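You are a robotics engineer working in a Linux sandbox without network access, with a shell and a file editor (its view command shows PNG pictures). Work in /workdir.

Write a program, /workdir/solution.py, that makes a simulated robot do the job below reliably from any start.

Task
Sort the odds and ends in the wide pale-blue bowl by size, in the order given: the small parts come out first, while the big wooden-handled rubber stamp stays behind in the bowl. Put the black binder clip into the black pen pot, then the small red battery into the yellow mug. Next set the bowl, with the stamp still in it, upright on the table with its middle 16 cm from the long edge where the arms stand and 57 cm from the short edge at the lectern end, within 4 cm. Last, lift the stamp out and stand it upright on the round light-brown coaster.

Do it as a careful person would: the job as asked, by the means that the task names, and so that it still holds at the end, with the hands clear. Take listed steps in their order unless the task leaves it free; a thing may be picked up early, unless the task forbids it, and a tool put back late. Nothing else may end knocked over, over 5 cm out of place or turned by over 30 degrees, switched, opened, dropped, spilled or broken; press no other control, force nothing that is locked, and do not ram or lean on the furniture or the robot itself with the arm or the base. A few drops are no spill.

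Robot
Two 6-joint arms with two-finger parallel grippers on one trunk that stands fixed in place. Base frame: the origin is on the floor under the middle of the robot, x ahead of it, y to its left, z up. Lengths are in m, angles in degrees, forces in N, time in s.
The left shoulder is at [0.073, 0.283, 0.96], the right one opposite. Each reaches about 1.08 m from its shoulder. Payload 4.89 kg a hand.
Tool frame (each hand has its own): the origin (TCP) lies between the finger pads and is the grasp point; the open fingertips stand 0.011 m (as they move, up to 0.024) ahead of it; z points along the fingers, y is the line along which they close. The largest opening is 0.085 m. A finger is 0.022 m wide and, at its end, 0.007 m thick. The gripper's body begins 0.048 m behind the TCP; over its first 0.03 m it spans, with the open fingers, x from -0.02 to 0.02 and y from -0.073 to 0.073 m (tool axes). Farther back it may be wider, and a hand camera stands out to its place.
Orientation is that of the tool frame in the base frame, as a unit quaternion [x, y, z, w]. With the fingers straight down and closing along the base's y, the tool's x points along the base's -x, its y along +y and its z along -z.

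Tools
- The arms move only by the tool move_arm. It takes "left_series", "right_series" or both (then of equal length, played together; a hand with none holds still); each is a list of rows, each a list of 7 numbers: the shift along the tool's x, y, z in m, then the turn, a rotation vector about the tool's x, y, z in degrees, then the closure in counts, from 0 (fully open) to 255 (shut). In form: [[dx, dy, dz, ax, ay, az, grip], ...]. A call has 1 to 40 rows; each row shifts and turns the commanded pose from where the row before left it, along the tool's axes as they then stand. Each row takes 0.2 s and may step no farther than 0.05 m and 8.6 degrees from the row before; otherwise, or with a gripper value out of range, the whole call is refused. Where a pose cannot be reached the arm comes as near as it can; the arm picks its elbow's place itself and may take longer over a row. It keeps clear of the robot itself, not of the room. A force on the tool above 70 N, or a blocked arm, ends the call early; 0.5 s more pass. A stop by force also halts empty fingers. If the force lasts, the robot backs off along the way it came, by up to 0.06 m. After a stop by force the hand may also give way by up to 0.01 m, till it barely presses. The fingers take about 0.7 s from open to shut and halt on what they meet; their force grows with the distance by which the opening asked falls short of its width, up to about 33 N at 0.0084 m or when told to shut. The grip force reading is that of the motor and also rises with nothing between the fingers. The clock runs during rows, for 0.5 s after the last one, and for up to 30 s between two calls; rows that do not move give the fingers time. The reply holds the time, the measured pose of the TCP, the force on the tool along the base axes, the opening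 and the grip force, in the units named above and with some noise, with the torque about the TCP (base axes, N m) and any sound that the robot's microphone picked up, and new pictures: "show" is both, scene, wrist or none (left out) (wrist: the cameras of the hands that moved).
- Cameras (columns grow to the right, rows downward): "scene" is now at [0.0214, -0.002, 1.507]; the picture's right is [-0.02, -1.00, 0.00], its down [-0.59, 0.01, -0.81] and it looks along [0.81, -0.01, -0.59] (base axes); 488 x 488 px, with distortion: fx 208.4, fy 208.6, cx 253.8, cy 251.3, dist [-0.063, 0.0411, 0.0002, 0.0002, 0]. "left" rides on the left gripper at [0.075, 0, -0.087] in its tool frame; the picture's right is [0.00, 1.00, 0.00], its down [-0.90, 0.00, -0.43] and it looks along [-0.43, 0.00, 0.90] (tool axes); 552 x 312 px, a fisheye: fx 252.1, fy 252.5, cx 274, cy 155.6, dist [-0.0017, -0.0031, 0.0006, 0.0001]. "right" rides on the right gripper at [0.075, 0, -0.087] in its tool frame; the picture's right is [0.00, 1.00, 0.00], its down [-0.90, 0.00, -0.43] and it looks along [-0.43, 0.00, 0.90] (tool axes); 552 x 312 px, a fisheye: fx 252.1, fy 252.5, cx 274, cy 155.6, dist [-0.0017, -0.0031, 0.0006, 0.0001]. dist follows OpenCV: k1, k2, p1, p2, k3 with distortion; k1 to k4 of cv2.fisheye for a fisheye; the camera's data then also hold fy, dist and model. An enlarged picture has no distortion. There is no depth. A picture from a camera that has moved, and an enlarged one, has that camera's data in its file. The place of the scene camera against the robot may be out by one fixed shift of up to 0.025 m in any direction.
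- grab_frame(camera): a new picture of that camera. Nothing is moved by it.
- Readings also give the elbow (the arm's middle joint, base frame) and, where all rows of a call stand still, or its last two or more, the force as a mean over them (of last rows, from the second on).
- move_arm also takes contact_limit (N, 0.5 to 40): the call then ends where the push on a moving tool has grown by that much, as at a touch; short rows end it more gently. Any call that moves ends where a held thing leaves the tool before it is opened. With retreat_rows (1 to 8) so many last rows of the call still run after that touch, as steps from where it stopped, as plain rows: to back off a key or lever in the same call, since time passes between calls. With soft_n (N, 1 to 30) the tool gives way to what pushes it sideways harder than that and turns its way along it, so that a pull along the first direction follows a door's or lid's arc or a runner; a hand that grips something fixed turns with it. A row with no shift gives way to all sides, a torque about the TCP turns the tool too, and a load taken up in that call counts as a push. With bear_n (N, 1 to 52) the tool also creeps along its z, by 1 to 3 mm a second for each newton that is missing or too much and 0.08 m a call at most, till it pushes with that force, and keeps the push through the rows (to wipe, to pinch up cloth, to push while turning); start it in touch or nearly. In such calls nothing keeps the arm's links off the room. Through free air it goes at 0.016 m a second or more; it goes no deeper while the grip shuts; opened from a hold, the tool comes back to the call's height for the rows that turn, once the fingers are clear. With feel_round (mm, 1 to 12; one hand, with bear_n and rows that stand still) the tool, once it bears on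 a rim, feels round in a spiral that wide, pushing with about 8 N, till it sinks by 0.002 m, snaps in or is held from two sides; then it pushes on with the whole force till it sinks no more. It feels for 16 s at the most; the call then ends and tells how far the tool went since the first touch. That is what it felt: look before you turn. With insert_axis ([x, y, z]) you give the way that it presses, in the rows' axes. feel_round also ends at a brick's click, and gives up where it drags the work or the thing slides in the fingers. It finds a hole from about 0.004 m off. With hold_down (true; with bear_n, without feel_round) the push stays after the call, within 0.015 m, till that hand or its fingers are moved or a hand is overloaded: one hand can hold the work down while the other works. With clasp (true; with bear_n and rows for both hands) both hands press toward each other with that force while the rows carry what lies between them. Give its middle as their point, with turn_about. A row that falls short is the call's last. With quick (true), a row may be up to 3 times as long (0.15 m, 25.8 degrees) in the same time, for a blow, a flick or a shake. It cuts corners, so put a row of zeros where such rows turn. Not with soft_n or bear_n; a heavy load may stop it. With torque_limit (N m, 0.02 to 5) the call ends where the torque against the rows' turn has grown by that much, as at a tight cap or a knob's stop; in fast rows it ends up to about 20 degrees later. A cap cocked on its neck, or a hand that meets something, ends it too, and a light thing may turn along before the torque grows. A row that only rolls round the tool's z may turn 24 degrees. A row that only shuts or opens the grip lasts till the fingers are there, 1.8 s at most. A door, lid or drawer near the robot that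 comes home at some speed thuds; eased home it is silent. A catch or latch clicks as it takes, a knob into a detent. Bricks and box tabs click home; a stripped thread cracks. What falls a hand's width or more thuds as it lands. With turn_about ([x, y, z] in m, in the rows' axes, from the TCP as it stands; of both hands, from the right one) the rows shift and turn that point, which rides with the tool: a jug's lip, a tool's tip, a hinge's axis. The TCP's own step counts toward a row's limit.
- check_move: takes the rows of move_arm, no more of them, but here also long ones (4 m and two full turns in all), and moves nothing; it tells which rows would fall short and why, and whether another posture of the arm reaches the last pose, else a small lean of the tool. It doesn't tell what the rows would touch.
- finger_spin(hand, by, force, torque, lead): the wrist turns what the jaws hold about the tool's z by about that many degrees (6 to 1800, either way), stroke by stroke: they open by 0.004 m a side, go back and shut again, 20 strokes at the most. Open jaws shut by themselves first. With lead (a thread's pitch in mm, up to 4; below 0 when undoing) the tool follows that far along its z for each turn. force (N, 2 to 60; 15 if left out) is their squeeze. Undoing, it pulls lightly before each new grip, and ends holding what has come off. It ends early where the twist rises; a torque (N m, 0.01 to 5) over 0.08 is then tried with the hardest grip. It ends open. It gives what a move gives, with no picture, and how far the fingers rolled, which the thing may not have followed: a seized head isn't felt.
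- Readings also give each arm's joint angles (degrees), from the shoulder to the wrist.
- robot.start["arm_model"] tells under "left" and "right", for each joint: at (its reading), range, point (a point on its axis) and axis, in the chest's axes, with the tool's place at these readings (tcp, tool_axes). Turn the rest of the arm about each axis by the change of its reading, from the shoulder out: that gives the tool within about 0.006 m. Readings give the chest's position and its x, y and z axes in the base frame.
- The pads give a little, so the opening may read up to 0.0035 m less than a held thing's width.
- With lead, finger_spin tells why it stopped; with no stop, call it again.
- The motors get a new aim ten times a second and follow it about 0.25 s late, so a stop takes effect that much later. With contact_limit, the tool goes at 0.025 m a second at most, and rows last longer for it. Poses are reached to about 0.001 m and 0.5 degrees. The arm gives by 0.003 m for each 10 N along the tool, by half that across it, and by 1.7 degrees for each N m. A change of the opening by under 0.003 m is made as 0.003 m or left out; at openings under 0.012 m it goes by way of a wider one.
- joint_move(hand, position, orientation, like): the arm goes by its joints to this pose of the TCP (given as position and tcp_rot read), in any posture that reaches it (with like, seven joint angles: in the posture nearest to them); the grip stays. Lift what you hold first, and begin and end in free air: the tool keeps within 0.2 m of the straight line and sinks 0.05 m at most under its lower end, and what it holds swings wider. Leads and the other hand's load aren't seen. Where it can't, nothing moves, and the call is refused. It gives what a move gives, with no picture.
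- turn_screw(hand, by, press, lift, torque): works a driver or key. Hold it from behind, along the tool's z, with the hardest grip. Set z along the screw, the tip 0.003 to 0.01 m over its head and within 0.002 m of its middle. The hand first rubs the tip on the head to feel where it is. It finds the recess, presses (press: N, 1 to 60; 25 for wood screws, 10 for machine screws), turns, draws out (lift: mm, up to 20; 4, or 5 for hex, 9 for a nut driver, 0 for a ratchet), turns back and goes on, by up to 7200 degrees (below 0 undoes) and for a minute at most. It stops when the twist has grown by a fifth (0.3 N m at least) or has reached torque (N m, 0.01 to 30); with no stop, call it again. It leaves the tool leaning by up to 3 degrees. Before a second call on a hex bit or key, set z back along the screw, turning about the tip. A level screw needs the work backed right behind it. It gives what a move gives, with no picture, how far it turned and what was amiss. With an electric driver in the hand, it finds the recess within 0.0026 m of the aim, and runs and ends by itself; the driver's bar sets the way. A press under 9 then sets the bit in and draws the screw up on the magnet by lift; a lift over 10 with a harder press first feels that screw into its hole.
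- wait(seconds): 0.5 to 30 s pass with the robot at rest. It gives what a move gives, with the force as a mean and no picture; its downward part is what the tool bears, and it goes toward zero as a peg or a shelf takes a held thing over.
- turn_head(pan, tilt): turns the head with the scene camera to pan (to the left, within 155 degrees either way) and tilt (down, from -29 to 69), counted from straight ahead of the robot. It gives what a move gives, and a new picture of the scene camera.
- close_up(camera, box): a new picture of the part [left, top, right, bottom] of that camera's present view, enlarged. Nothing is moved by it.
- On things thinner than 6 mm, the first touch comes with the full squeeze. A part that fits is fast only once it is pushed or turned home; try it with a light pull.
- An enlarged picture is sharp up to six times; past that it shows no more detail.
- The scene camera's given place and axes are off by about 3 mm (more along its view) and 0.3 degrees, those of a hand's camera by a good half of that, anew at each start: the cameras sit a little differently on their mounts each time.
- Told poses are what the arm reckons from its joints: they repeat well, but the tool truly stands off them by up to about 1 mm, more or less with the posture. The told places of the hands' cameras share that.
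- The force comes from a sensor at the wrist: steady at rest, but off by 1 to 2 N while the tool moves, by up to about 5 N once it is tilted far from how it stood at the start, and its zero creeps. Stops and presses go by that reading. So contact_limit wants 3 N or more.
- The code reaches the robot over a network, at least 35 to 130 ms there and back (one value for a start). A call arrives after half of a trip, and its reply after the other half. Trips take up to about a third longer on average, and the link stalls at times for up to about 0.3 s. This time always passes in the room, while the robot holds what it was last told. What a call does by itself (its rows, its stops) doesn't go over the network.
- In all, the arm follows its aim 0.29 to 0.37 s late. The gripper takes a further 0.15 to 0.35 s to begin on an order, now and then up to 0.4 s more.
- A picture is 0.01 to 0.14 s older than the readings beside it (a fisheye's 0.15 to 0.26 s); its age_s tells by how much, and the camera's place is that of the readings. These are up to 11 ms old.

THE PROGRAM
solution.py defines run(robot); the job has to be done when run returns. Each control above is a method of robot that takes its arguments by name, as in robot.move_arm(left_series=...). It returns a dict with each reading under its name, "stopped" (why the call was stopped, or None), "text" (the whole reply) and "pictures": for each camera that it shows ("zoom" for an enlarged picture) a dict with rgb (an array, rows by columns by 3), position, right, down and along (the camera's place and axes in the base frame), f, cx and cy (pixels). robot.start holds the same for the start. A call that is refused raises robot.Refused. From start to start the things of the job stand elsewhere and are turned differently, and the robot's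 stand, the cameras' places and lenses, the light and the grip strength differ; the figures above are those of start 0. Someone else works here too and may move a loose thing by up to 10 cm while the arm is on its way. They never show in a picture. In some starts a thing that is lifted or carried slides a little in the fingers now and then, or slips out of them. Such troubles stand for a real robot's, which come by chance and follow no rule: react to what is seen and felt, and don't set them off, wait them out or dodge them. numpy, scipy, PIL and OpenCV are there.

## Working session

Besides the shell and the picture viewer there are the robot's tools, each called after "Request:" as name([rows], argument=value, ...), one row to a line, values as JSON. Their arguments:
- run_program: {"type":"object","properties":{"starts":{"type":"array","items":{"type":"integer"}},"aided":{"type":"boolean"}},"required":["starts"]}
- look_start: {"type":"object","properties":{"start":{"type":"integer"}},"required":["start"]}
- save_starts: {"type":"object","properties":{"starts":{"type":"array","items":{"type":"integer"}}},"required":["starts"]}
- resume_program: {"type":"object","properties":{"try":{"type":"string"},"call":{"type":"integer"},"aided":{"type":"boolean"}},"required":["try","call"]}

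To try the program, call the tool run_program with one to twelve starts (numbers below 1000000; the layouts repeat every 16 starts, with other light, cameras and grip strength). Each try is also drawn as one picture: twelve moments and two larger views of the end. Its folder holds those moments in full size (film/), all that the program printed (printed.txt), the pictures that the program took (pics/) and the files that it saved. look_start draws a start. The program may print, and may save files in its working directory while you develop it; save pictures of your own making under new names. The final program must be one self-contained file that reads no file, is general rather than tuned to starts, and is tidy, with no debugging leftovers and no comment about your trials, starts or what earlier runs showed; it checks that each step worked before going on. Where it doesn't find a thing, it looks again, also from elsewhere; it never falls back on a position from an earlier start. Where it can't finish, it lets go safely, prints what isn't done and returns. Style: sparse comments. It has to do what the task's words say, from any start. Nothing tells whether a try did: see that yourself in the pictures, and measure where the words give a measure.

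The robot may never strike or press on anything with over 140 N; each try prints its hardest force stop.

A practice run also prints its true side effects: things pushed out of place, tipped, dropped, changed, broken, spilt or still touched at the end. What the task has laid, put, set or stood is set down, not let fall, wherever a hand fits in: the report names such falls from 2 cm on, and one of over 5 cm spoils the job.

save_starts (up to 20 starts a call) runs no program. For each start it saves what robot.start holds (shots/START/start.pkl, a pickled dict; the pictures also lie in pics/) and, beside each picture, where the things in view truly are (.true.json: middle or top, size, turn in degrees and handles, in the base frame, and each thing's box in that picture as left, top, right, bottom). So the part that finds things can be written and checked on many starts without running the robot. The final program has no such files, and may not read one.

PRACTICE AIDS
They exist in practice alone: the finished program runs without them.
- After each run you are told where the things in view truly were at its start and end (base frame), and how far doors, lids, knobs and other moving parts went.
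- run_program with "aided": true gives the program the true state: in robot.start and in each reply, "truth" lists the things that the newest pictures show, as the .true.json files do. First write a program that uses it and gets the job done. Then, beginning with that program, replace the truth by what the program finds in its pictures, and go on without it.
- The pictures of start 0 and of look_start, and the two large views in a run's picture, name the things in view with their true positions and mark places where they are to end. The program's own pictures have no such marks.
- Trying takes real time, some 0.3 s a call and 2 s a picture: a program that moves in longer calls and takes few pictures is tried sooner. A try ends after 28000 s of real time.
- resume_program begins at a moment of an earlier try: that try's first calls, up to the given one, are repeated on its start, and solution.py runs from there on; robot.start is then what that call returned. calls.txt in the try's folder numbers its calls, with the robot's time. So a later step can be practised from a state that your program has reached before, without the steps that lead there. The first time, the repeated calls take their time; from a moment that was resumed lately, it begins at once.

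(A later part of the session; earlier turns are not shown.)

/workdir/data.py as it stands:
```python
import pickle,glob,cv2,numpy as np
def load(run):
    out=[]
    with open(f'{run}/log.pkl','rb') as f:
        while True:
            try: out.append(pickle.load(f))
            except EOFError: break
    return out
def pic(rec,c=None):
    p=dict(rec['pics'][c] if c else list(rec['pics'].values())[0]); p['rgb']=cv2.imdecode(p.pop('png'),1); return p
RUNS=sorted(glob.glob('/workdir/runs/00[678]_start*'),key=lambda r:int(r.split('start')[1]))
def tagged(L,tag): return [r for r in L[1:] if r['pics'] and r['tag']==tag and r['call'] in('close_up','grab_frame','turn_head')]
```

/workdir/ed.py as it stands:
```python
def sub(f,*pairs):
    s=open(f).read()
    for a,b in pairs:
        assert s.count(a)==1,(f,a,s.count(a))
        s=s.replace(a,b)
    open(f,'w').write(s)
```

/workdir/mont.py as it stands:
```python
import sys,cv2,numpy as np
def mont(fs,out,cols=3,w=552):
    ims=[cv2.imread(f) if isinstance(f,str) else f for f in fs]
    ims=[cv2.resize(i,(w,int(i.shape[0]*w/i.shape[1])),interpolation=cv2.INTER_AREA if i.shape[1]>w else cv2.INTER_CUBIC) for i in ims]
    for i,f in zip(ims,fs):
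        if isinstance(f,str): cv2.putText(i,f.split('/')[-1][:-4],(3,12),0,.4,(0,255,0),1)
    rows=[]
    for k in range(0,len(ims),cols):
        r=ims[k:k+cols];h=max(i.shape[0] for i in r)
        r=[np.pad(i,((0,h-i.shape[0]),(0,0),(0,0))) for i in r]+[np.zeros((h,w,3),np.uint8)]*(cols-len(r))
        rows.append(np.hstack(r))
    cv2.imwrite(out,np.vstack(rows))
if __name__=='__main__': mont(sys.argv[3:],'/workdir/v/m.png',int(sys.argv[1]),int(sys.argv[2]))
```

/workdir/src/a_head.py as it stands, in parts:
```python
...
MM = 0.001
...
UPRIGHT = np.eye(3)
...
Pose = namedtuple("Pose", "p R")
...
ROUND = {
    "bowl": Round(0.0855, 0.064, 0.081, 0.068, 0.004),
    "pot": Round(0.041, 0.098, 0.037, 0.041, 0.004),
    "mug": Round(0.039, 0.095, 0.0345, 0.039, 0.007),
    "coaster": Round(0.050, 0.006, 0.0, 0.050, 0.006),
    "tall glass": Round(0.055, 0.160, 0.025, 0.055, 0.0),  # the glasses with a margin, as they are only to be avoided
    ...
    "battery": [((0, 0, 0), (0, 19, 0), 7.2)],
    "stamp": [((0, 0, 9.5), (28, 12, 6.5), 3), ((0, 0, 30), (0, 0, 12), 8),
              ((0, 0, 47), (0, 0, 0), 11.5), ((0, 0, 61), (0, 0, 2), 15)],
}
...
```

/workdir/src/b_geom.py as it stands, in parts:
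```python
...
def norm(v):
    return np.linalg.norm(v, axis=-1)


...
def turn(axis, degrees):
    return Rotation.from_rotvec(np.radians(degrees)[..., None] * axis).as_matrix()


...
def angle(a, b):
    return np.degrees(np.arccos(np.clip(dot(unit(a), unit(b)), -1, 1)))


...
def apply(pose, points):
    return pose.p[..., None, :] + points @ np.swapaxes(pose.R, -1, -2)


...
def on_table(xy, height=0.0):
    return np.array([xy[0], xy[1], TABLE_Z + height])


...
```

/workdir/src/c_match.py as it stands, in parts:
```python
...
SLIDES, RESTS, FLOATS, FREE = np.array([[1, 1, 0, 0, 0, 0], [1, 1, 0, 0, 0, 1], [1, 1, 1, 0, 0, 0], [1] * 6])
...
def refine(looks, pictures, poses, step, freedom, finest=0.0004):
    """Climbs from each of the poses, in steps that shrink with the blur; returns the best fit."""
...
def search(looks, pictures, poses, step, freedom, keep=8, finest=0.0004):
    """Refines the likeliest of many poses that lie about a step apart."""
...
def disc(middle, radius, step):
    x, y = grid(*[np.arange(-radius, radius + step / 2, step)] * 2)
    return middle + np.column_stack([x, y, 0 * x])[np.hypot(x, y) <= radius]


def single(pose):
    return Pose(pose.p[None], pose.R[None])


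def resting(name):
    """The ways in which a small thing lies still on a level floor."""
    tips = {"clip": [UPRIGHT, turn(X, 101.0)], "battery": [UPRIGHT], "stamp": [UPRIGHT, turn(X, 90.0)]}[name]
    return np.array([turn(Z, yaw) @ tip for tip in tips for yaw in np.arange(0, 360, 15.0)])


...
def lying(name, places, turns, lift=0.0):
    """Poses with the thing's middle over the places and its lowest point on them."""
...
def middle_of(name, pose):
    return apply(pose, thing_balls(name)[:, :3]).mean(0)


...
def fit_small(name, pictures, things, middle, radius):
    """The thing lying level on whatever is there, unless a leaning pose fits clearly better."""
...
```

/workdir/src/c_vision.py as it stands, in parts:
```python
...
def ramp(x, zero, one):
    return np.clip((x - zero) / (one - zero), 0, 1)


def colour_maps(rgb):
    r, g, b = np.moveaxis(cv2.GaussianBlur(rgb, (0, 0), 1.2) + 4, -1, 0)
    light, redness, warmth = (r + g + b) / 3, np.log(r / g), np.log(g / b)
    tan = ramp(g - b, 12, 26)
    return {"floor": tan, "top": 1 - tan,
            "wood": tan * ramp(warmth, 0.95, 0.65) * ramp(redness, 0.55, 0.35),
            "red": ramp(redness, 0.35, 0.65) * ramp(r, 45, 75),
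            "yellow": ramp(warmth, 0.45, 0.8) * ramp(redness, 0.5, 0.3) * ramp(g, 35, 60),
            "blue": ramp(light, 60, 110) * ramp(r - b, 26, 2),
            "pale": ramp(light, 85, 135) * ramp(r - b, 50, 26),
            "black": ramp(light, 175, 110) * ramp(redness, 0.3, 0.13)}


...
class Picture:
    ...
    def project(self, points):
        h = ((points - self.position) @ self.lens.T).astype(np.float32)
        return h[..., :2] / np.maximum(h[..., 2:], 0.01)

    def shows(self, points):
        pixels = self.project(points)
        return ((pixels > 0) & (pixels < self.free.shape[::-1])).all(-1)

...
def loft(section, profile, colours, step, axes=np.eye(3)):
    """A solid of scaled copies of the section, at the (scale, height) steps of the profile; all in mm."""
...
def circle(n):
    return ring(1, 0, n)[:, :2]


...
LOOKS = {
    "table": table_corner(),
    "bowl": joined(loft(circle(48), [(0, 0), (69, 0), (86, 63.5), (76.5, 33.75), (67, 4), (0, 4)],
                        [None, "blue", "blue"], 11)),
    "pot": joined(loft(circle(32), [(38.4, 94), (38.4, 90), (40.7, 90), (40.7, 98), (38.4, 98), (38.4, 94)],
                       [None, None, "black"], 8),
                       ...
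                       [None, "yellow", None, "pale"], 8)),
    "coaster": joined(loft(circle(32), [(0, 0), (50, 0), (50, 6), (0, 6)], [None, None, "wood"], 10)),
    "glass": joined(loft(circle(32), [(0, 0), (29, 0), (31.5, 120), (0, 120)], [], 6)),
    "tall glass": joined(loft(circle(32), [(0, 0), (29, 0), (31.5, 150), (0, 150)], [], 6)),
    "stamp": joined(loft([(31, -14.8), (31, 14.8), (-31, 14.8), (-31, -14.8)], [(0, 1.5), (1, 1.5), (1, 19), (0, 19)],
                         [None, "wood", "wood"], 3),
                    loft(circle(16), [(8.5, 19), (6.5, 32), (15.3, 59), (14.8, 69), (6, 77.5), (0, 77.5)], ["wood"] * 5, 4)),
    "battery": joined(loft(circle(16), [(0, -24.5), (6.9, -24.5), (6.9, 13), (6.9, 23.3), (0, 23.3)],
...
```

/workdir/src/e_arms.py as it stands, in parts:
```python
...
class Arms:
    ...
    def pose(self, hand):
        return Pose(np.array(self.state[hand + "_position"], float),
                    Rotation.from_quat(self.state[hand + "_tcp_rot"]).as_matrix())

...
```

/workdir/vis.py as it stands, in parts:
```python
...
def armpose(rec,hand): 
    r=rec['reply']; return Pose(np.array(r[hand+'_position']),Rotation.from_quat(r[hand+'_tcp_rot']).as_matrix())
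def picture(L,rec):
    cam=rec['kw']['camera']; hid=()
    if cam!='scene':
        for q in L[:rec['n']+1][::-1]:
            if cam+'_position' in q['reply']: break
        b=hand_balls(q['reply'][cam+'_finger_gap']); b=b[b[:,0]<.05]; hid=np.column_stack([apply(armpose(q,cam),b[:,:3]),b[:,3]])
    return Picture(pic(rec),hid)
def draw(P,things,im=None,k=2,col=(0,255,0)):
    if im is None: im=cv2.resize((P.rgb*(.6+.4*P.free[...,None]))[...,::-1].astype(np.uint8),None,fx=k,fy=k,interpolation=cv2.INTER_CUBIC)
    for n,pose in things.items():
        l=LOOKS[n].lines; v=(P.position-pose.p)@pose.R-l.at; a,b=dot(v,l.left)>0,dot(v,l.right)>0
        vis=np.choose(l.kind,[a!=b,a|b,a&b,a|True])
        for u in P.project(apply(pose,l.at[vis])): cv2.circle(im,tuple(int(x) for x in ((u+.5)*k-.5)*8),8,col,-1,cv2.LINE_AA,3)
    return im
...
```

View /workdir/v/a.png

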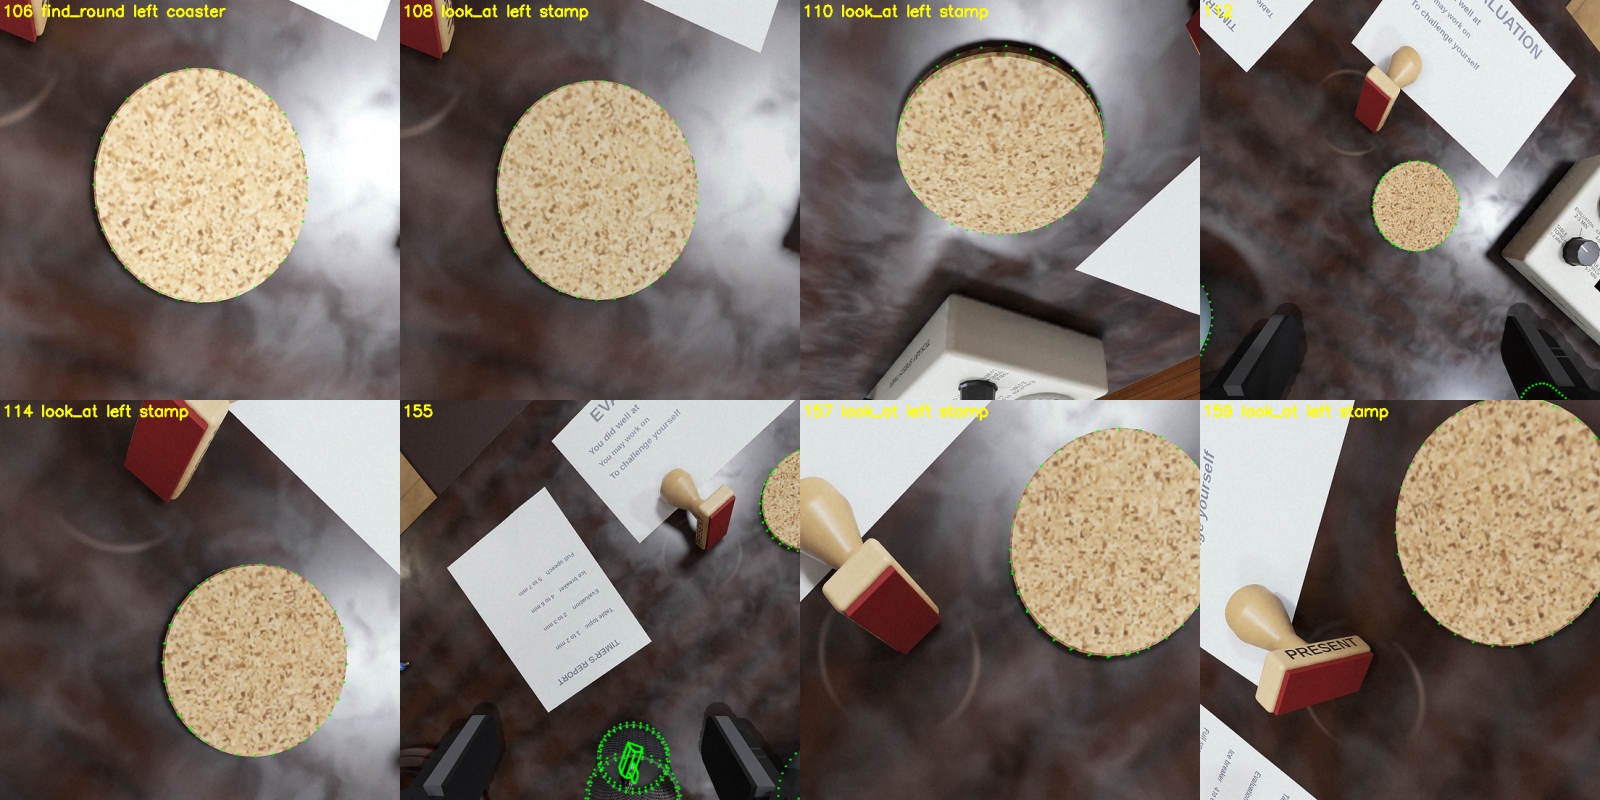

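View /workdir/v/m.png

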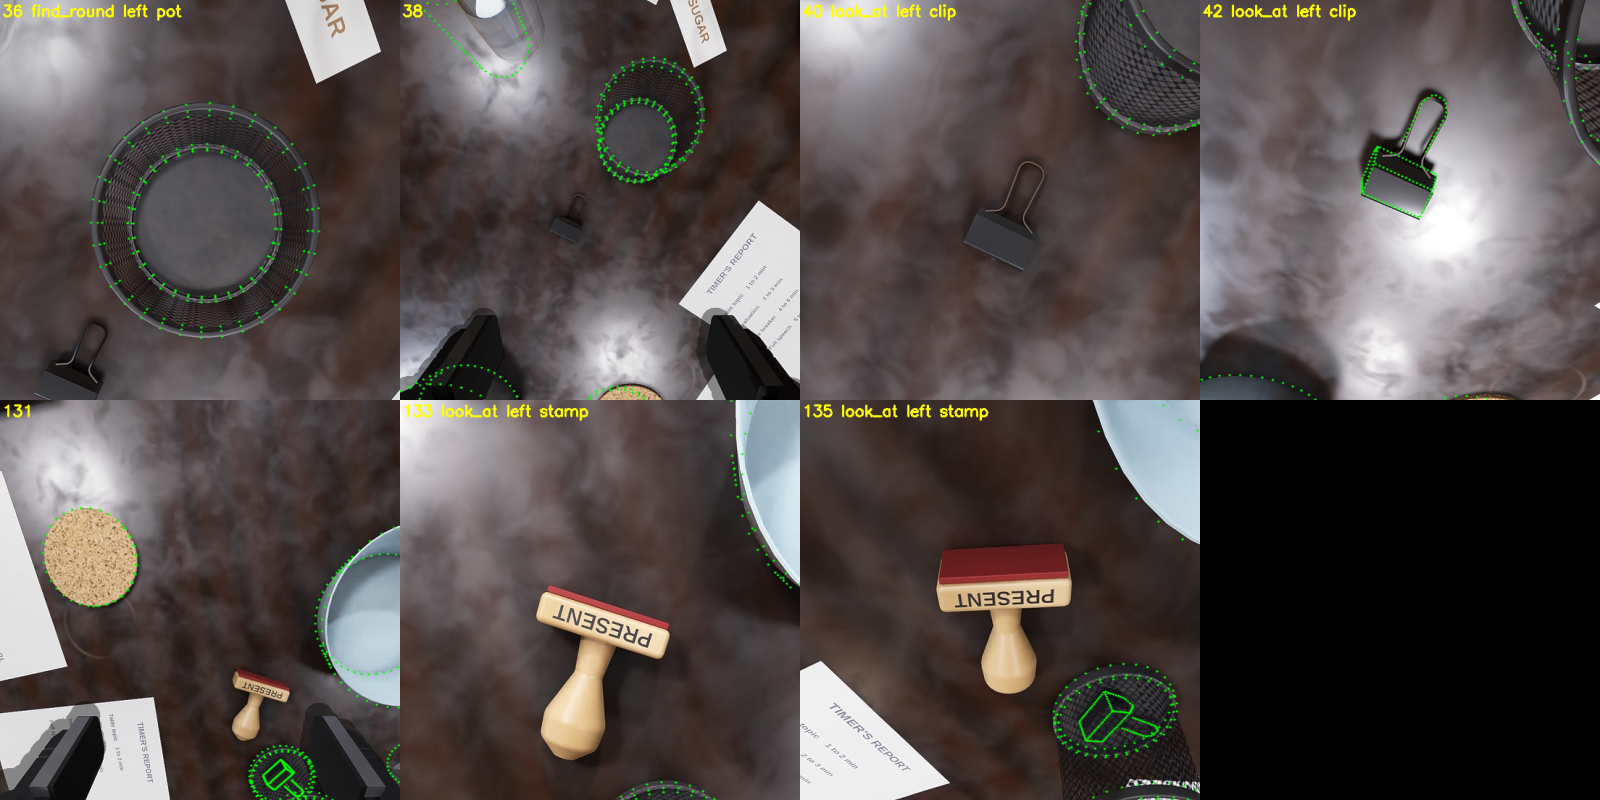

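```bash
cd /workdir
cat > t8.py <<'EOF'
from vis import *
def pics(run,ns):
    L=load(glob.glob(f'runs/{run}')[0]); out=[]
    for n in ns:
        r=L[n]; P=picture(L,r); cam=r['kw']['camera']; e=r['error'].get(cam)
        if e is not None: P.position+=armpose(next(q for q in L[:n+1][::-1] if cam+'_position' in q['reply']),cam).R@e
        out.append(P)
    return L,out
if __name__=='__main__':
    L,A=pics('012_start23',[133,135]); print(L[135]['truth']['stamp'], [ (r['reply']['left_position']) for r in (L[126],L[127])])
    fa=refine(LOOKS['stamp'],A,single(Pose(*L[136]['things']['stamp'])),0.004,FREE); print(fa)
    M,B=pics('012_start22',[157,159]); print(M[159]['truth']['stamp'], [ (r['reply']['left_position']) for r in (M[101],M[102])])
    turns=np.array([turn(Z,y)@turn(Y,105.) for y in np.arange(0,360,15.)])
    fb=search(LOOKS['stamp'],B,lying('stamp',disc(on_table([1.09,.2]),.05,.005),turns),.004,FREE,12); print(fb, angle(fb.pose.R[:,2],Z))
    ims=[]
    for Ps,f in((A,fa),(B,fb)):
        for P in Ps:
            im=draw(P,{'stamp':f.pose},k=3); c=(P.project(middle_of('stamp',f.pose))*3).astype(int); im=cv2.copyMakeBorder(im,400,400,400,400,0)
            ims.append(im[c[1]+400-360:c[1]+400+360,c[0]+400-360:c[0]+400+360])
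    mont(ims,'v/m.png',2,720)
EOF
python t8.py
```

```text
{'name': 'rubber stamp', 'centre': [0.845, 0.398, 0.765], 'size': [0.062, 0.03, 0.077], 'yaw': -27.0, 'tilt': 90, 'foot_top_z': [0.75, 0.78], 'handles': [[0.856, 0.418, 0.765]]} [[0.713, 0.3202, 0.9012], [0.873, 0.2527, 0.8986]]Traceback (most recent call last):
  File "/workdir/t8.py", line 11, in <module>
    fa=refine(LOOKS['stamp'],A,single(Pose(*L[136]['things']['stamp'])),0.004,FREE); print(fa)
                                            ~~~~~~~~~~~~~~~~^^^^^^^^^
KeyError: 'stamp'
```

View /workdir/v/m.png

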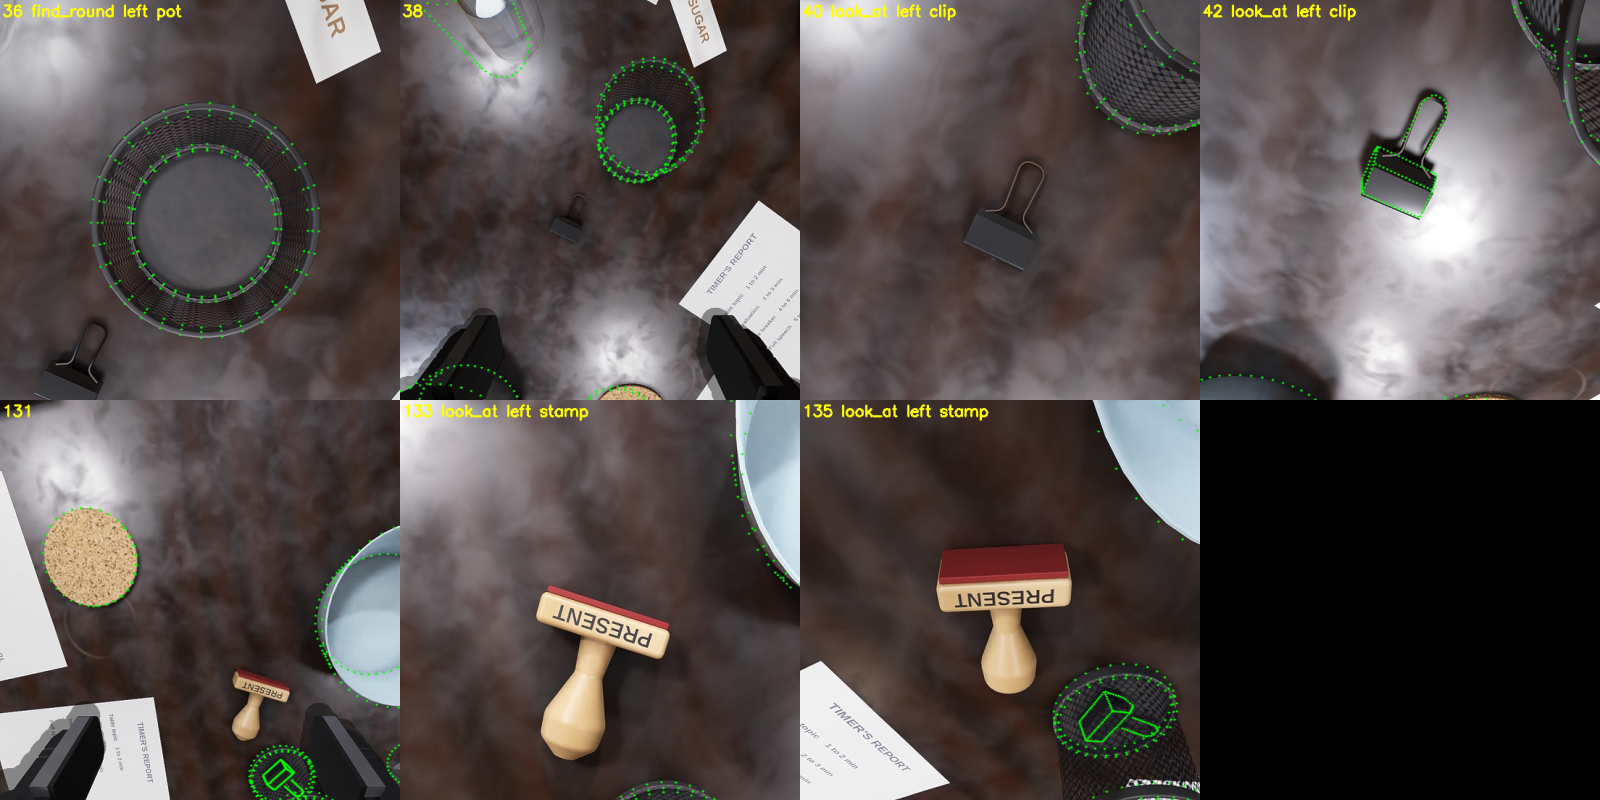

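```bash
cd /workdir && sed -i "s/fa=refine(LOOKS\['stamp'\],A,single(Pose(\*L\[136\]\['things'\]\['stamp'\])),0.004,FREE)/fa=search(LOOKS['stamp'],A,lying('stamp',disc(on_table([.84,.39]),.04,.005),np.array([turn(Z,y)@turn(X,90.) for y in np.arange(0,360,15.)])),0.004,RESTS,12)/" t8.py && python t8.py
```

```text
{'name': 'rubber stamp', 'centre': [0.845, 0.398, 0.765], 'size': [0.062, 0.03, 0.077], 'yaw': -27.0, 'tilt': 90, 'foot_top_z': [0.75, 0.78], 'handles': [[0.856, 0.418, 0.765]]} [[0.713, 0.3202, 0.9012], [0.873, 0.2527, 0.8986]]
Fit(pose=Pose(p=array([0.8, 0.4, 0.8]), R=array([[-0.9, -0. ,  0.5],
       [ 0.5, -0. ,  0.9],
       [ 0. ,  1. ,  0. ]])), outline=np.float64(0.33192430985357363), colour=np.float64(0.986152540671729))
{'name': 'rubber stamp', 'centre': [1.093, 0.204, 0.774], 'size': [0.062, 0.03, 0.077], 'yaw': -178.0, 'tilt': 105, 'foot_top_z': [0.735, 0.814], 'handles': [[1.115, 0.205, 0.769]]} [[0.7762, 0.2559, 0.901], [1.0163, 0.1218, 0.8645]]
Fit(pose=Pose(p=array([1.1, 0.2, 0.8]), R=array([[-0.2, -0. ,  1. ],
       [ 0. ,  1. ,  0. ],
       [-1. ,  0. , -0.2]])), outline=np.float64(0.4833707797926237), colour=np.float64(0.9002038960474907)) 102.326042957452
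```

View /workdir/v/m.png

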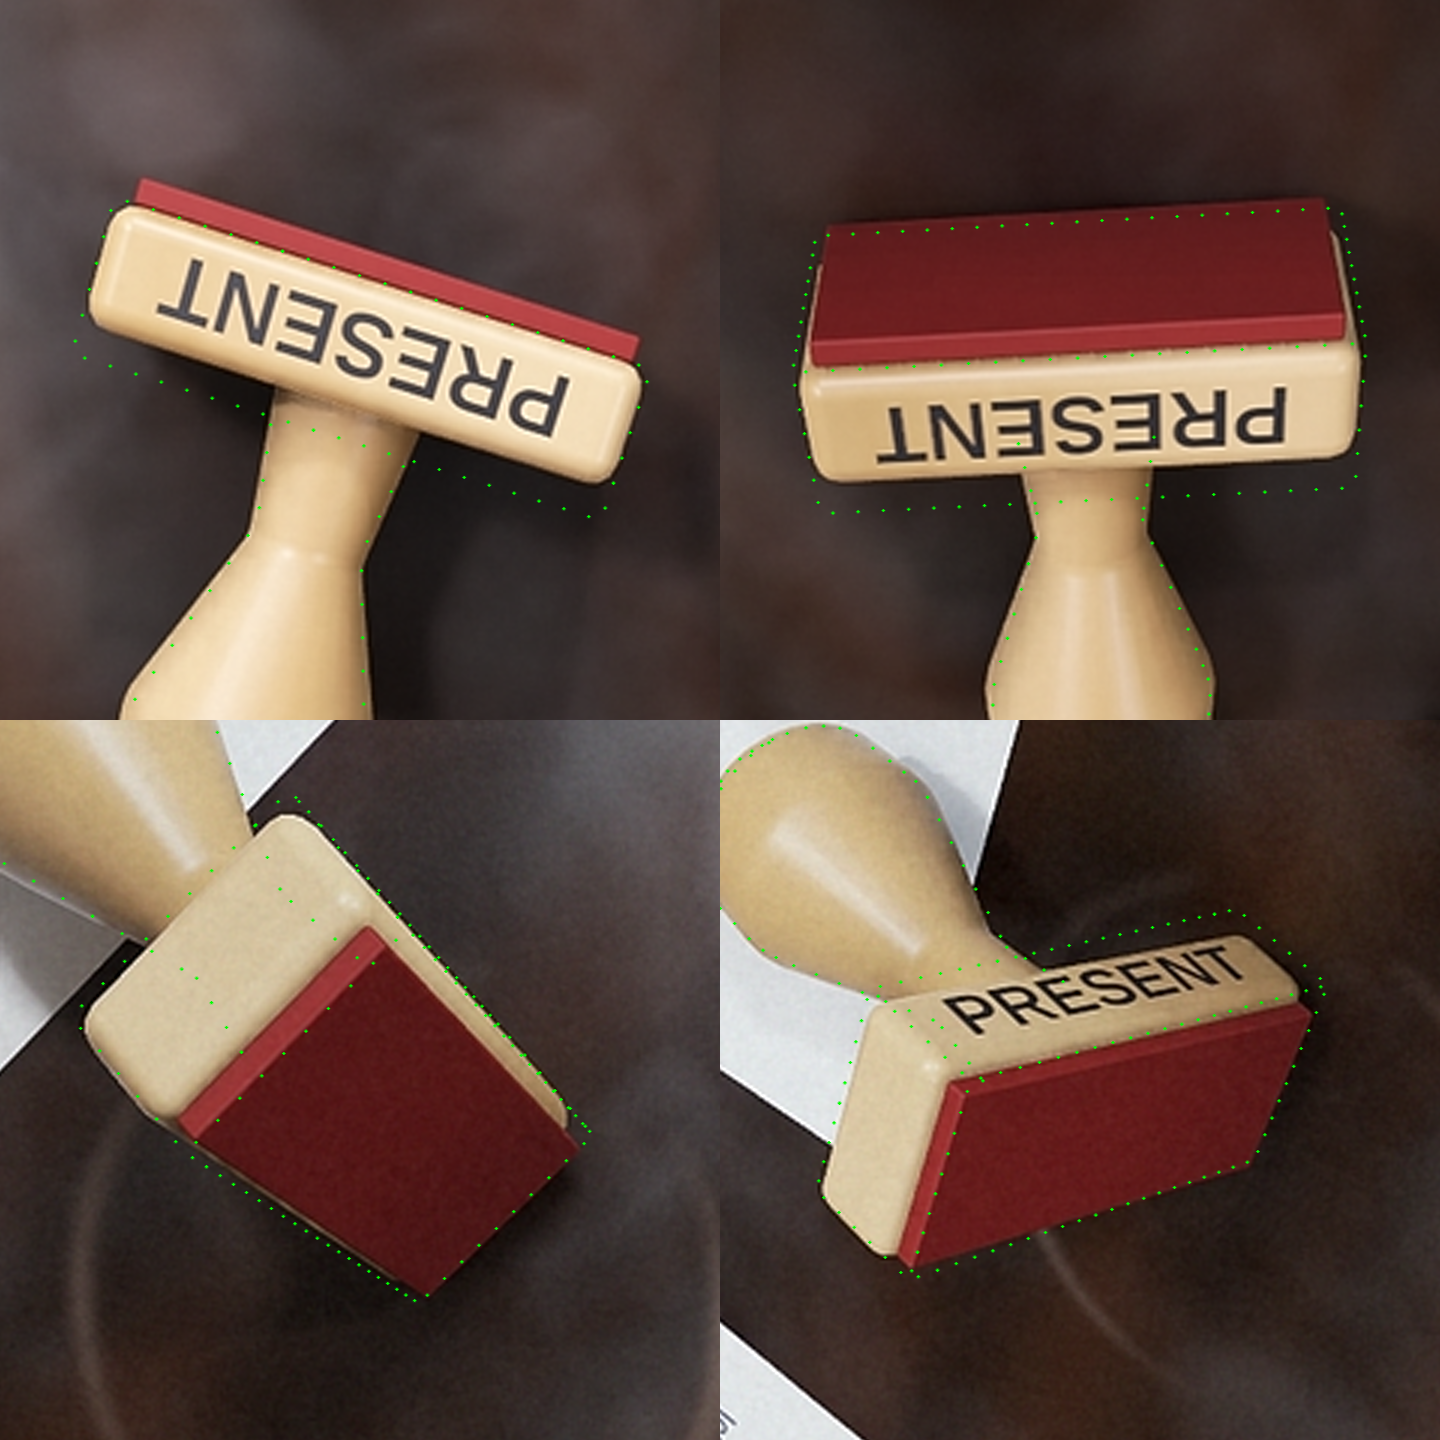

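```bash
cd /workdir && cat > t9.py <<'EOF'
from t8 import *
L,A=pics('012_start23',[133,135])
t=L[135]['truth']['stamp']
R=turn(Z,-27.+180)@turn(X,90.); 
if R[1,2]<0: R=turn(Z,180.)@R
pose=Pose(np.array(t['centre'])-R[:,2]*.0385+[0.0,0.001,0],R); P=A[0]
ims=[]
for y in (0,.0135):
    xs=np.arange(-36,36,.1); zs=np.arange(84,-6,-.1); x,z=np.meshgrid(xs,zs)
    pts=np.stack([x*MM,0*x+y,z*MM],-1).reshape(-1,3); uv=P.project(apply(pose,pts)).reshape(*x.shape,2)
    im=cv2.remap(P.rgb,uv[...,0],uv[...,1],cv2.INTER_CUBIC).clip(0,255).astype(np.uint8)[...,::-1].copy()
    for v in range(0,81,5): cv2.line(im,(0,(84-v)*10),(720,(84-v)*10),(0,255,0) if v%10==0 else (0,110,0),1); cv2.putText(im,str(v),(0,(84-v)*10),0,.5,(0,255,255),1)
    for v in range(-30,31,5): cv2.line(im,((36+v)*10,0),((36+v)*10,900),(0,255,0) if v%10==0 else (0,110,0),1)
    ims.append(im)
cv2.imwrite('v/m.png',np.hstack(ims))
EOF
python t9.py
```

```text
(no output)
```

View /workdir/v/m.png

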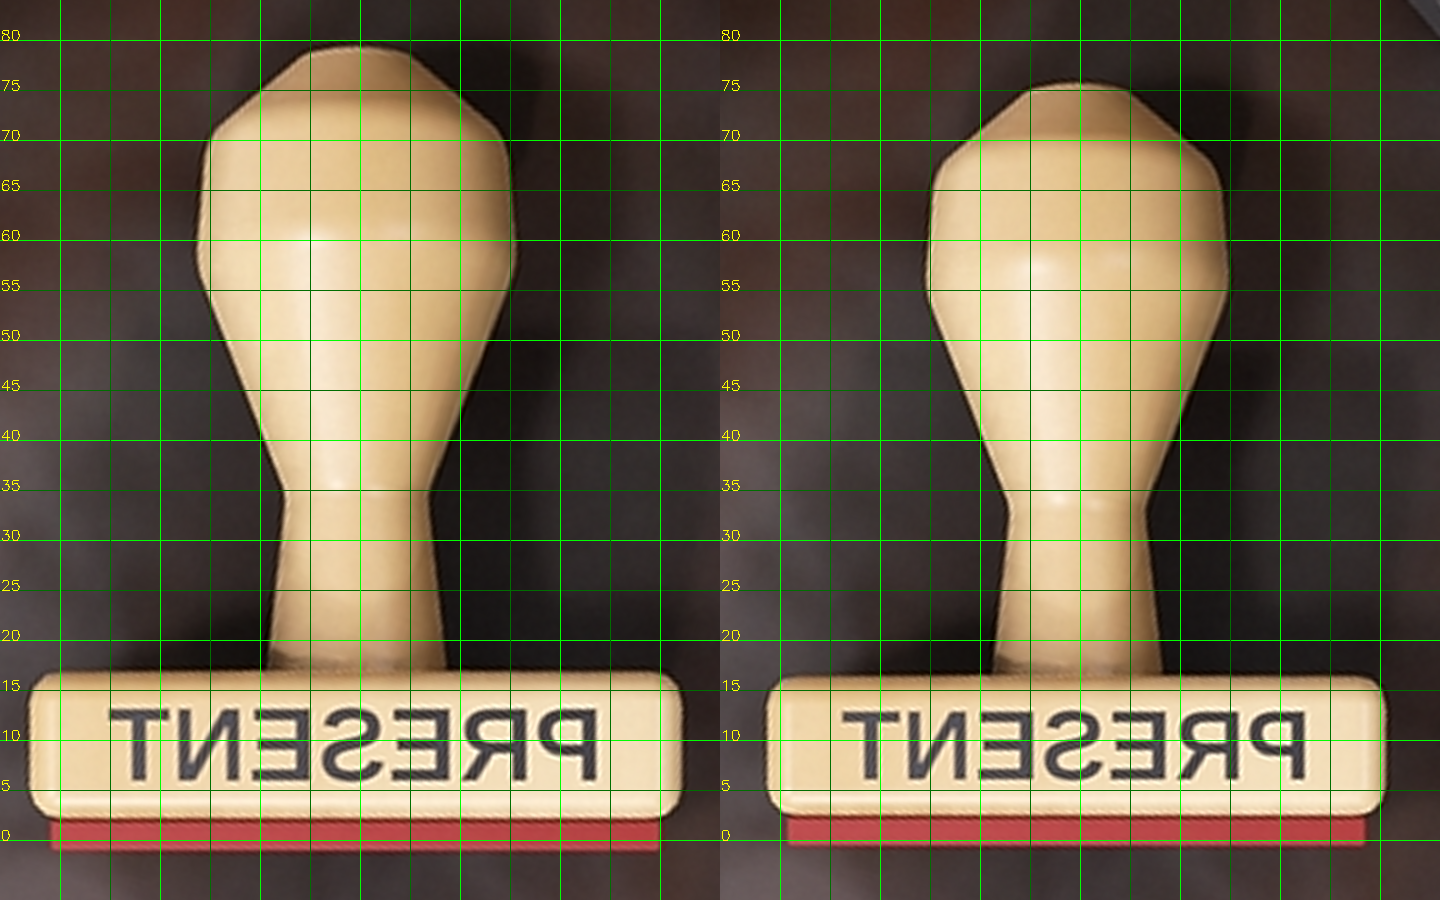

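```bash
cd /workdir && cat > /tmp/e1.py <<'EOF'
from ed import sub
sub('src/c_vision.py',
('''[(0, 1.5), (1, 1.5), (1, 19), (0, 19)],
                         [None, "wood", "wood"], 3),
                    loft(circle(16), [(8.5, 19), (6.5, 32), (15.3, 59), (14.8, 69), (6, 77.5), (0, 77.5)], ["wood"] * 5, 4)),''',
'''
                         [(0, 0), (0.93, 0), (1, 3.3), (1, 16.7), (0, 16.7)], ["red", "red", "wood", "wood"], 3),
                    loft(circle(16), [(8.9, 17), (7, 34), (15.5, 57), (14.7, 69), (5.5, 77), (0, 77)], ["wood"] * 5, 4)),'''),
('[(31, -14.8), (31, 14.8), (-31, 14.8), (-31, -14.8)], \n','[(30.6, -14.6), (30.6, 14.6), (-30.6, 14.6), (-30.6, -14.6)],\n'))
EOF
PYTHONPATH=. python /tmp/e1.py; cat > t10.py <<'EOF'
from t8 import *
def rough(rgb):
    g=cv2.GaussianBlur(rgb[...,2],(0,0),1.0).clip(0,255).astype(np.uint8); s=cv2.medianBlur(g,9)
    return cv2.blur(cv2.medianBlur(cv2.absdiff(g,s),9).astype(np.float32),(5,5))/(s+20.)
for d in sorted(glob.glob('runs/01[12]_*')):
    L=load(d); out={}
    for r in L[1:]:
        if r['call']!='close_up' or r['n']>135: continue
        nxt=next((q for q in L[r['n']+1:] if q['call']!='close_up'),L[-1]); T={k:Pose(*v) for k,v in nxt['things'].items()}
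        cam=r['kw']['camera']
        key={'find_round left coaster':'c','look_ahead bowl':'cw','look_at left stamp':'s2','look_into_bowl left':'s','look_into_bowl right':'sR','survey ':'ch'}.get(r['tag'])
        if not key or key in out: continue
        P=picture(L,r); R_=rough(P.rgb)
        if key[0]=='c':
            if 'coaster' not in T: continue
            pts=disc(T['coaster'].p+.006*Z,.035,.003)
        else:
            if 'stamp' not in T: continue
            pts=apply(T['stamp'],disc(.062*Z,.011,.002))
        if not P.shows(pts).all(): continue
        uv=P.project(pts).astype(int); v=R_[uv[:,1],uv[:,0]]*1000
        out[key]='%s %d-%d-%d (%.1fpx/mm)'%(key,*np.percentile(v,[10,50,90]),P.f/norm(pts[0]-P.position)/1000)
    print(d[-7:],*[out[k] for k in sorted(out)])
EOF
python t10.py
```

```text
_start0 c 24-41-67 (2.8px/mm) ch 12-22-32 (0.7px/mm) cw 22-31-47 (0.7px/mm) s 5-7-13 (2.3px/mm) s2 4-7-12 (3.1px/mm) sR 1-7-13 (2.3px/mm)
start11 c 21-36-58 (2.8px/mm) ch 17-22-27 (0.7px/mm) cw 16-22-29 (0.7px/mm) s 4-6-10 (2.6px/mm) s2 5-9-12 (3.1px/mm) sR 1-7-12 (2.4px/mm)
_start4 c 18-33-55 (2.8px/mm) ch 16-21-28 (0.7px/mm) cw 14-23-33 (0.6px/mm) s 0-4-8 (2.5px/mm) s2 0-0-7 (3.3px/mm) sR 0-4-9 (2.3px/mm)
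start17 c 19-32-52 (2.8px/mm) ch 12-19-24 (0.7px/mm) cw 15-22-42 (0.7px/mm) s 5-7-15 (2.4px/mm) s2 5-7-12 (3.2px/mm) sR 0-6-14 (2.4px/mm)
start18 c 19-35-56 (2.8px/mm) ch 8-19-28 (0.7px/mm) cw 18-25-34 (0.7px/mm) s 0-5-13 (2.2px/mm) s2 0-4-10 (3.3px/mm) sR 0-5-12 (2.3px/mm)
start19 c 14-25-44 (2.7px/mm) ch 17-21-26 (0.7px/mm) cw 11-17-23 (0.7px/mm) s 0-1-5 (2.6px/mm) s2 0-0-7 (3.3px/mm)
start21 c 19-35-58 (2.7px/mm) ch 18-23-33 (0.7px/mm) cw 14-21-29 (0.7px/mm) s 0-4-9 (2.6px/mm) s2 2-6-8 (3.2px/mm)
start22 c 20-35-59 (3.0px/mm) ch 9-20-26 (0.7px/mm) cw 20-27-33 (0.7px/mm) s 1-5-10 (2.3px/mm) sR 0-6-14 (2.4px/mm)
start23 c 22-39-66 (2.8px/mm) ch 16-20-27 (0.7px/mm) cw 20-29-37 (0.7px/mm) s 0-2-7 (2.7px/mm)
start24 c 16-30-50 (2.7px/mm) ch 15-22-30 (0.7px/mm) cw 15-25-44 (0.6px/mm) s 1-4-7 (2.4px/mm) s2 0-4-10 (3.0px/mm) sR 4-6-13 (2.2px/mm)
start25 c 15-27-50 (2.7px/mm) ch 16-20-26 (0.7px/mm) cw 17-26-34 (0.8px/mm) s 1-6-9 (2.4px/mm) s2 0-5-11 (3.1px/mm) sR 4-6-11 (2.4px/mm)
start26 c 16-29-51 (2.8px/mm) ch 3-18-24 (0.7px/mm) cw 5-23-33 (0.7px/mm) s 0-2-7 (2.5px/mm) s2 0-1-8 (3.3px/mm) sR 2-6-12 (2.4px/mm)
start28 c 23-41-67 (2.8px/mm) ch 18-21-30 (0.7px/mm) cw 22-31-39 (0.7px/mm) s 0-4-11 (2.5px/mm) s2 0-2-10 (3.3px/mm) sR 3-6-13 (2.4px/mm)
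start29 c 20-34-55 (2.8px/mm) ch 16-22-32 (0.7px/mm) cw 15-20-27 (0.7px/mm) s 0-4-12 (2.4px/mm) s2 0-0-8 (3.3px/mm) sR 0-6-14 (2.3px/mm)
start30 c 19-34-55 (2.8px/mm) ch 19-24-30 (0.7px/mm) cw 10-27-37 (0.8px/mm) s 0-5-15 (2.4px/mm) s2 0-3-7 (3.3px/mm) sR 0-6-12 (2.3px/mm)
```

```bash
cd /workdir && cat > /tmp/e1.py <<'EOF'
from ed import sub
sub('src/c_vision.py',
('''def colour_maps(rgb):
''','''def speckle(rgb):
    """Fine texture, as of cork; the medians leave out edges."""
    blue = cv2.GaussianBlur(rgb[..., 2], (0, 0), 1.0).astype(np.uint8)
    plain = cv2.medianBlur(blue, 9)
    return cv2.blur(cv2.medianBlur(cv2.absdiff(blue, plain), 9).astype(np.float32), (5, 5)) / (plain + np.float32(20))


def colour_maps(rgb):
'''),
('''    return {"floor": tan, "top": 1 - tan,
            "wood": tan * ramp(warmth, 0.95, 0.65) * ramp(redness, 0.55, 0.35),
''','''    cork = tan * ramp(warmth, 0.95, 0.65) * ramp(redness, 0.55, 0.35)
    return {"floor": tan, "top": 1 - tan, "cork": cork, "wood": cork * ramp(speckle(rgb), 0.026, 0.013),
'''),
('[None, None, "wood"], 10','[None, None, "cork"], 10'))
sub('src/c_match.py',
('''def resting(name):
    """The ways in which a small thing lies still on a level floor."""
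    tips = {"clip": [UPRIGHT, turn(X, 101.0)], "battery": [UPRIGHT], "stamp": [UPRIGHT, turn(X, 90.0)]}[name]
    return np.array([turn(Z, yaw) @ tip for tip in tips for yaw in np.arange(0, 360, 15.0)])
''','''def resting(name):
    """The ways in which a small thing lies still on a level floor."""
    tips = {"clip": [turn(X, 101.0)], "battery": [], "stamp": [turn(X, 90.0), turn(Y, 105.0)]}[name]
    return np.array([turn(Z, yaw) @ tip for tip in [UPRIGHT, *tips] for yaw in np.arange(0, 360, 15.0)])
'''))
sub('src/a_head.py',
('''[((0, 0, 9.5), (28, 12, 6.5), 3), ((0, 0, 30), (0, 0, 12), 8),
              ((0, 0, 47), (0, 0, 0), 11.5), ((0, 0, 61), (0, 0, 2), 15)],''',
'''[((0, 0, 8.5), (28, 12, 5.5), 3), ((0, 0, 30), (0, 0, 12), 8),
              ((0, 0, 47), (0, 0, 0), 11.5), ((0, 0, 61), (0, 0, 2), 15)],'''))
EOF
PYTHONPATH=. python /tmp/e1.py; cat > t10.py <<'EOF'
from t8 import *
def terr(r,pose):
    t=r['truth']['stamp']; return np.round((apply(pose,np.array([[0,0,.0385]]))[0]-t['centre'])*1e3,1), 'tilt %.0f/%d'%(angle(pose.R[:,2],Z),t['tilt'])
for d in sorted(glob.glob('runs/01[12]_*')):
    L=load(d); C=[r for r in L[1:] if r['call']=='close_up' and r['n']<(160 if d.endswith('22') else 136)]; seen=set()
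    for a,b in zip(C,C[1:]):
        if b['tag'] not in('look_into_bowl left','look_at left stamp') or (b['tag']=='look_at left stamp' and a['tag']!=b['tag']): continue
        if b['tag'] in seen and not (d.endswith('22') and 'stamp' in b['tag']): continue
        seen.add(b['tag']); _,Ps=pics(d[5:],[a['n'],b['n']]); T={k:Pose(*v) for k,v in b['things'].items() if k in ROUND}
        c=T['bowl'].p if 'bowl' in b['tag'] else np.array(Ps[0].position)
        if 'bowl' not in b['tag']:
            ray=np.linalg.solve(Ps[0].lens,[*(np.array(Ps[0].rgb.shape[1::-1])/2),1]); c=c+ray*(0.77-c[2])/ray[2]
        t0=time.time(); f=fit_small('stamp',Ps,T,on_table(c),.06)
        print(d[-7:],b['n'],b['tag'][:14],'%.2f %.2f'%f[1:],*terr(b,f.pose),'%.1fs'%(time.time()-t0))
EOF
python t10.py
```

```text
_start0 19 look_into_bowl 0.41 0.85 [ 0.8 -1.1  0.5] tilt 0/0 1.2s
_start0 103 look_at left s 0.39 0.89 [ 2.3 -1.2  0.5] tilt 0/0 1.3s
start11 18 look_into_bowl 0.30 0.95 [-0.6  0.2  0.5] tilt 0/0 1.2s
start11 99 look_at left s 0.33 0.93 [-1.2 -0.6  0.5] tilt 0/0 1.3s
_start4 19 look_into_bowl 0.32 0.92 [-1.1  1.1  0.5] tilt 0/0 1.2s
_start4 102 look_at left s 0.30 0.94 [-1.5  1.1  0.5] tilt 0/0 1.2s
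start17 20 look_into_bowl 0.30 0.87 [ 2.5 -1.2  0.5] tilt 0/0 1.1s
start17 106 look_at left s 0.38 0.92 [ 1.8 -1.3  0.5] tilt 0/0 1.2s
start18 19 look_into_bowl 0.32 0.90 [-3.7 -0.8  0.5] tilt 0/0 1.1s
start18 102 look_at left s 0.33 0.95 [-0.6 -1.4  0.5] tilt 0/0 1.2s
start19 18 look_into_bowl 0.37 0.83 [0.8 0.2 0.5] tilt 0/0 1.1s
start19 101 look_at left s 0.35 0.97 [1.7 0.4 0.5] tilt 0/0 1.2s
start21 18 look_into_bowl 0.41 0.95 [-2.  -1.8  0.5] tilt 0/0 1.0s
start21 102 look_at left s 0.31 0.98 [-1.5 -2.7  0.5] tilt 0/0 1.1s
start22 17 look_into_bowl 0.45 0.92 [-1.2  0.1  4.9] tilt 1/0 1.1s
start22 110 look_at left s 0.12 0.12 [-90.7 -63.3  -9. ] tilt 90/105 1.4s
start22 116 look_at left s 0.54 0.59 [ 0.1  2.5 -1.5] tilt 106/105 1.4s
start22 118 look_at left s 0.08 0.17 [ -65.9 -110.9   20.5] tilt 0/105 1.4s
start22 120 look_at left s 0.11 0.13 [ -82.7 -100.2   -3. ] tilt 90/105 1.4s
start22 126 look_at left s 0.13 0.11 [-90.2 -63.3  -9. ] tilt 90/105 1.5s
start22 136 look_at left s 0.52 0.60 [ 0.1  1.7 -2.3] tilt 106/105 1.4s
start22 138 look_at left s 0.11 0.15 [-82.4 -89.2  -3. ] tilt 90/105 1.5s
start22 140 look_at left s 0.09 0.11 [-89.5 -96.5  -3. ] tilt 90/105 1.4s
start22 146 look_at left s 0.08 0.13 [-83.  -90.6  -3. ] tilt 90/105 1.6s
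start22 159 look_at left s 0.44 0.87 [ 0.6  1.2 -0.3] tilt 105/105 1.4s
start23 17 look_into_bowl 0.34 0.95 [0.2 0.6 0.5] tilt 0/0 1.3s
start23 135 look_at left s 0.68 0.90 [0.4 0.9 1.4] tilt 88/90 1.4s
start24 19 look_into_bowl 0.35 0.85 [-0.6  0.8  0.5] tilt 0/0 1.2s
start24 106 look_at left s 0.34 0.94 [-1.4  1.3  0.5] tilt 0/0 1.4s
start25 19 look_into_bowl 0.30 0.81 [-2.4 -0.7  0.5] tilt 0/0 1.2s
start25 101 look_at left s 0.35 0.80 [1.2 0.9 0.5] tilt 0/0 1.3s
start26 17 look_into_bowl 0.32 0.93 [0.7 3.2 0.5] tilt 0/0 1.3s
start26 100 look_at left s 0.34 0.93 [0.8 2.2 0.5] tilt 0/0 1.4s
start28 20 look_into_bowl 0.45 0.91 [-1.  -0.3  6.3] tilt 1/0 1.3s
start28 104 look_at left s 0.35 0.94 [-0.3  0.8  0.5] tilt 0/0 1.4s
start29 18 look_into_bowl 0.30 0.95 [0.9 1.6 0.5] tilt 0/0 1.3s
start29 114 look_at left s 0.29 0.97 [0.1 2.  0.5] tilt 0/0 1.5s
start30 20 look_into_bowl 0.29 0.90 [0.1 0.3 0.5] tilt 0/0 1.2s
start30 103 look_at left s 0.29 0.97 [-1.1 -0.7  0.5] tilt 0/0 1.3s
```

```bash
cd /workdir && cat > t11.py <<'EOF'
from t8 import *
ims=[]
for run,n in(('012_start22',17),('012_start28',20),('012_start30',103)):
    L=load('runs/'+run); C=[r['n'] for r in L[1:] if r['call']=='close_up']; _,Ps=pics(run,[C[C.index(n)-1],n]); t=L[n]['truth']['stamp']
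    f=refine(LOOKS['stamp'],Ps,single(Pose(np.array(t['centre'])-.038*Z,turn(Z,t['yaw']*1.))),.004,RESTS)
    for P in Ps:
        im=draw(P,{'stamp':f.pose},k=2); c=(P.project(middle_of('stamp',f.pose))*2).astype(int); im=cv2.copyMakeBorder(im,400,400,400,400,0)
        ims.append(im[c[1]+400-240:c[1]+400+240,c[0]+400-240:c[0]+400+240])
mont(ims,'v/m.png',3,480)
EOF
python t11.py
```

```text
(no output)
```

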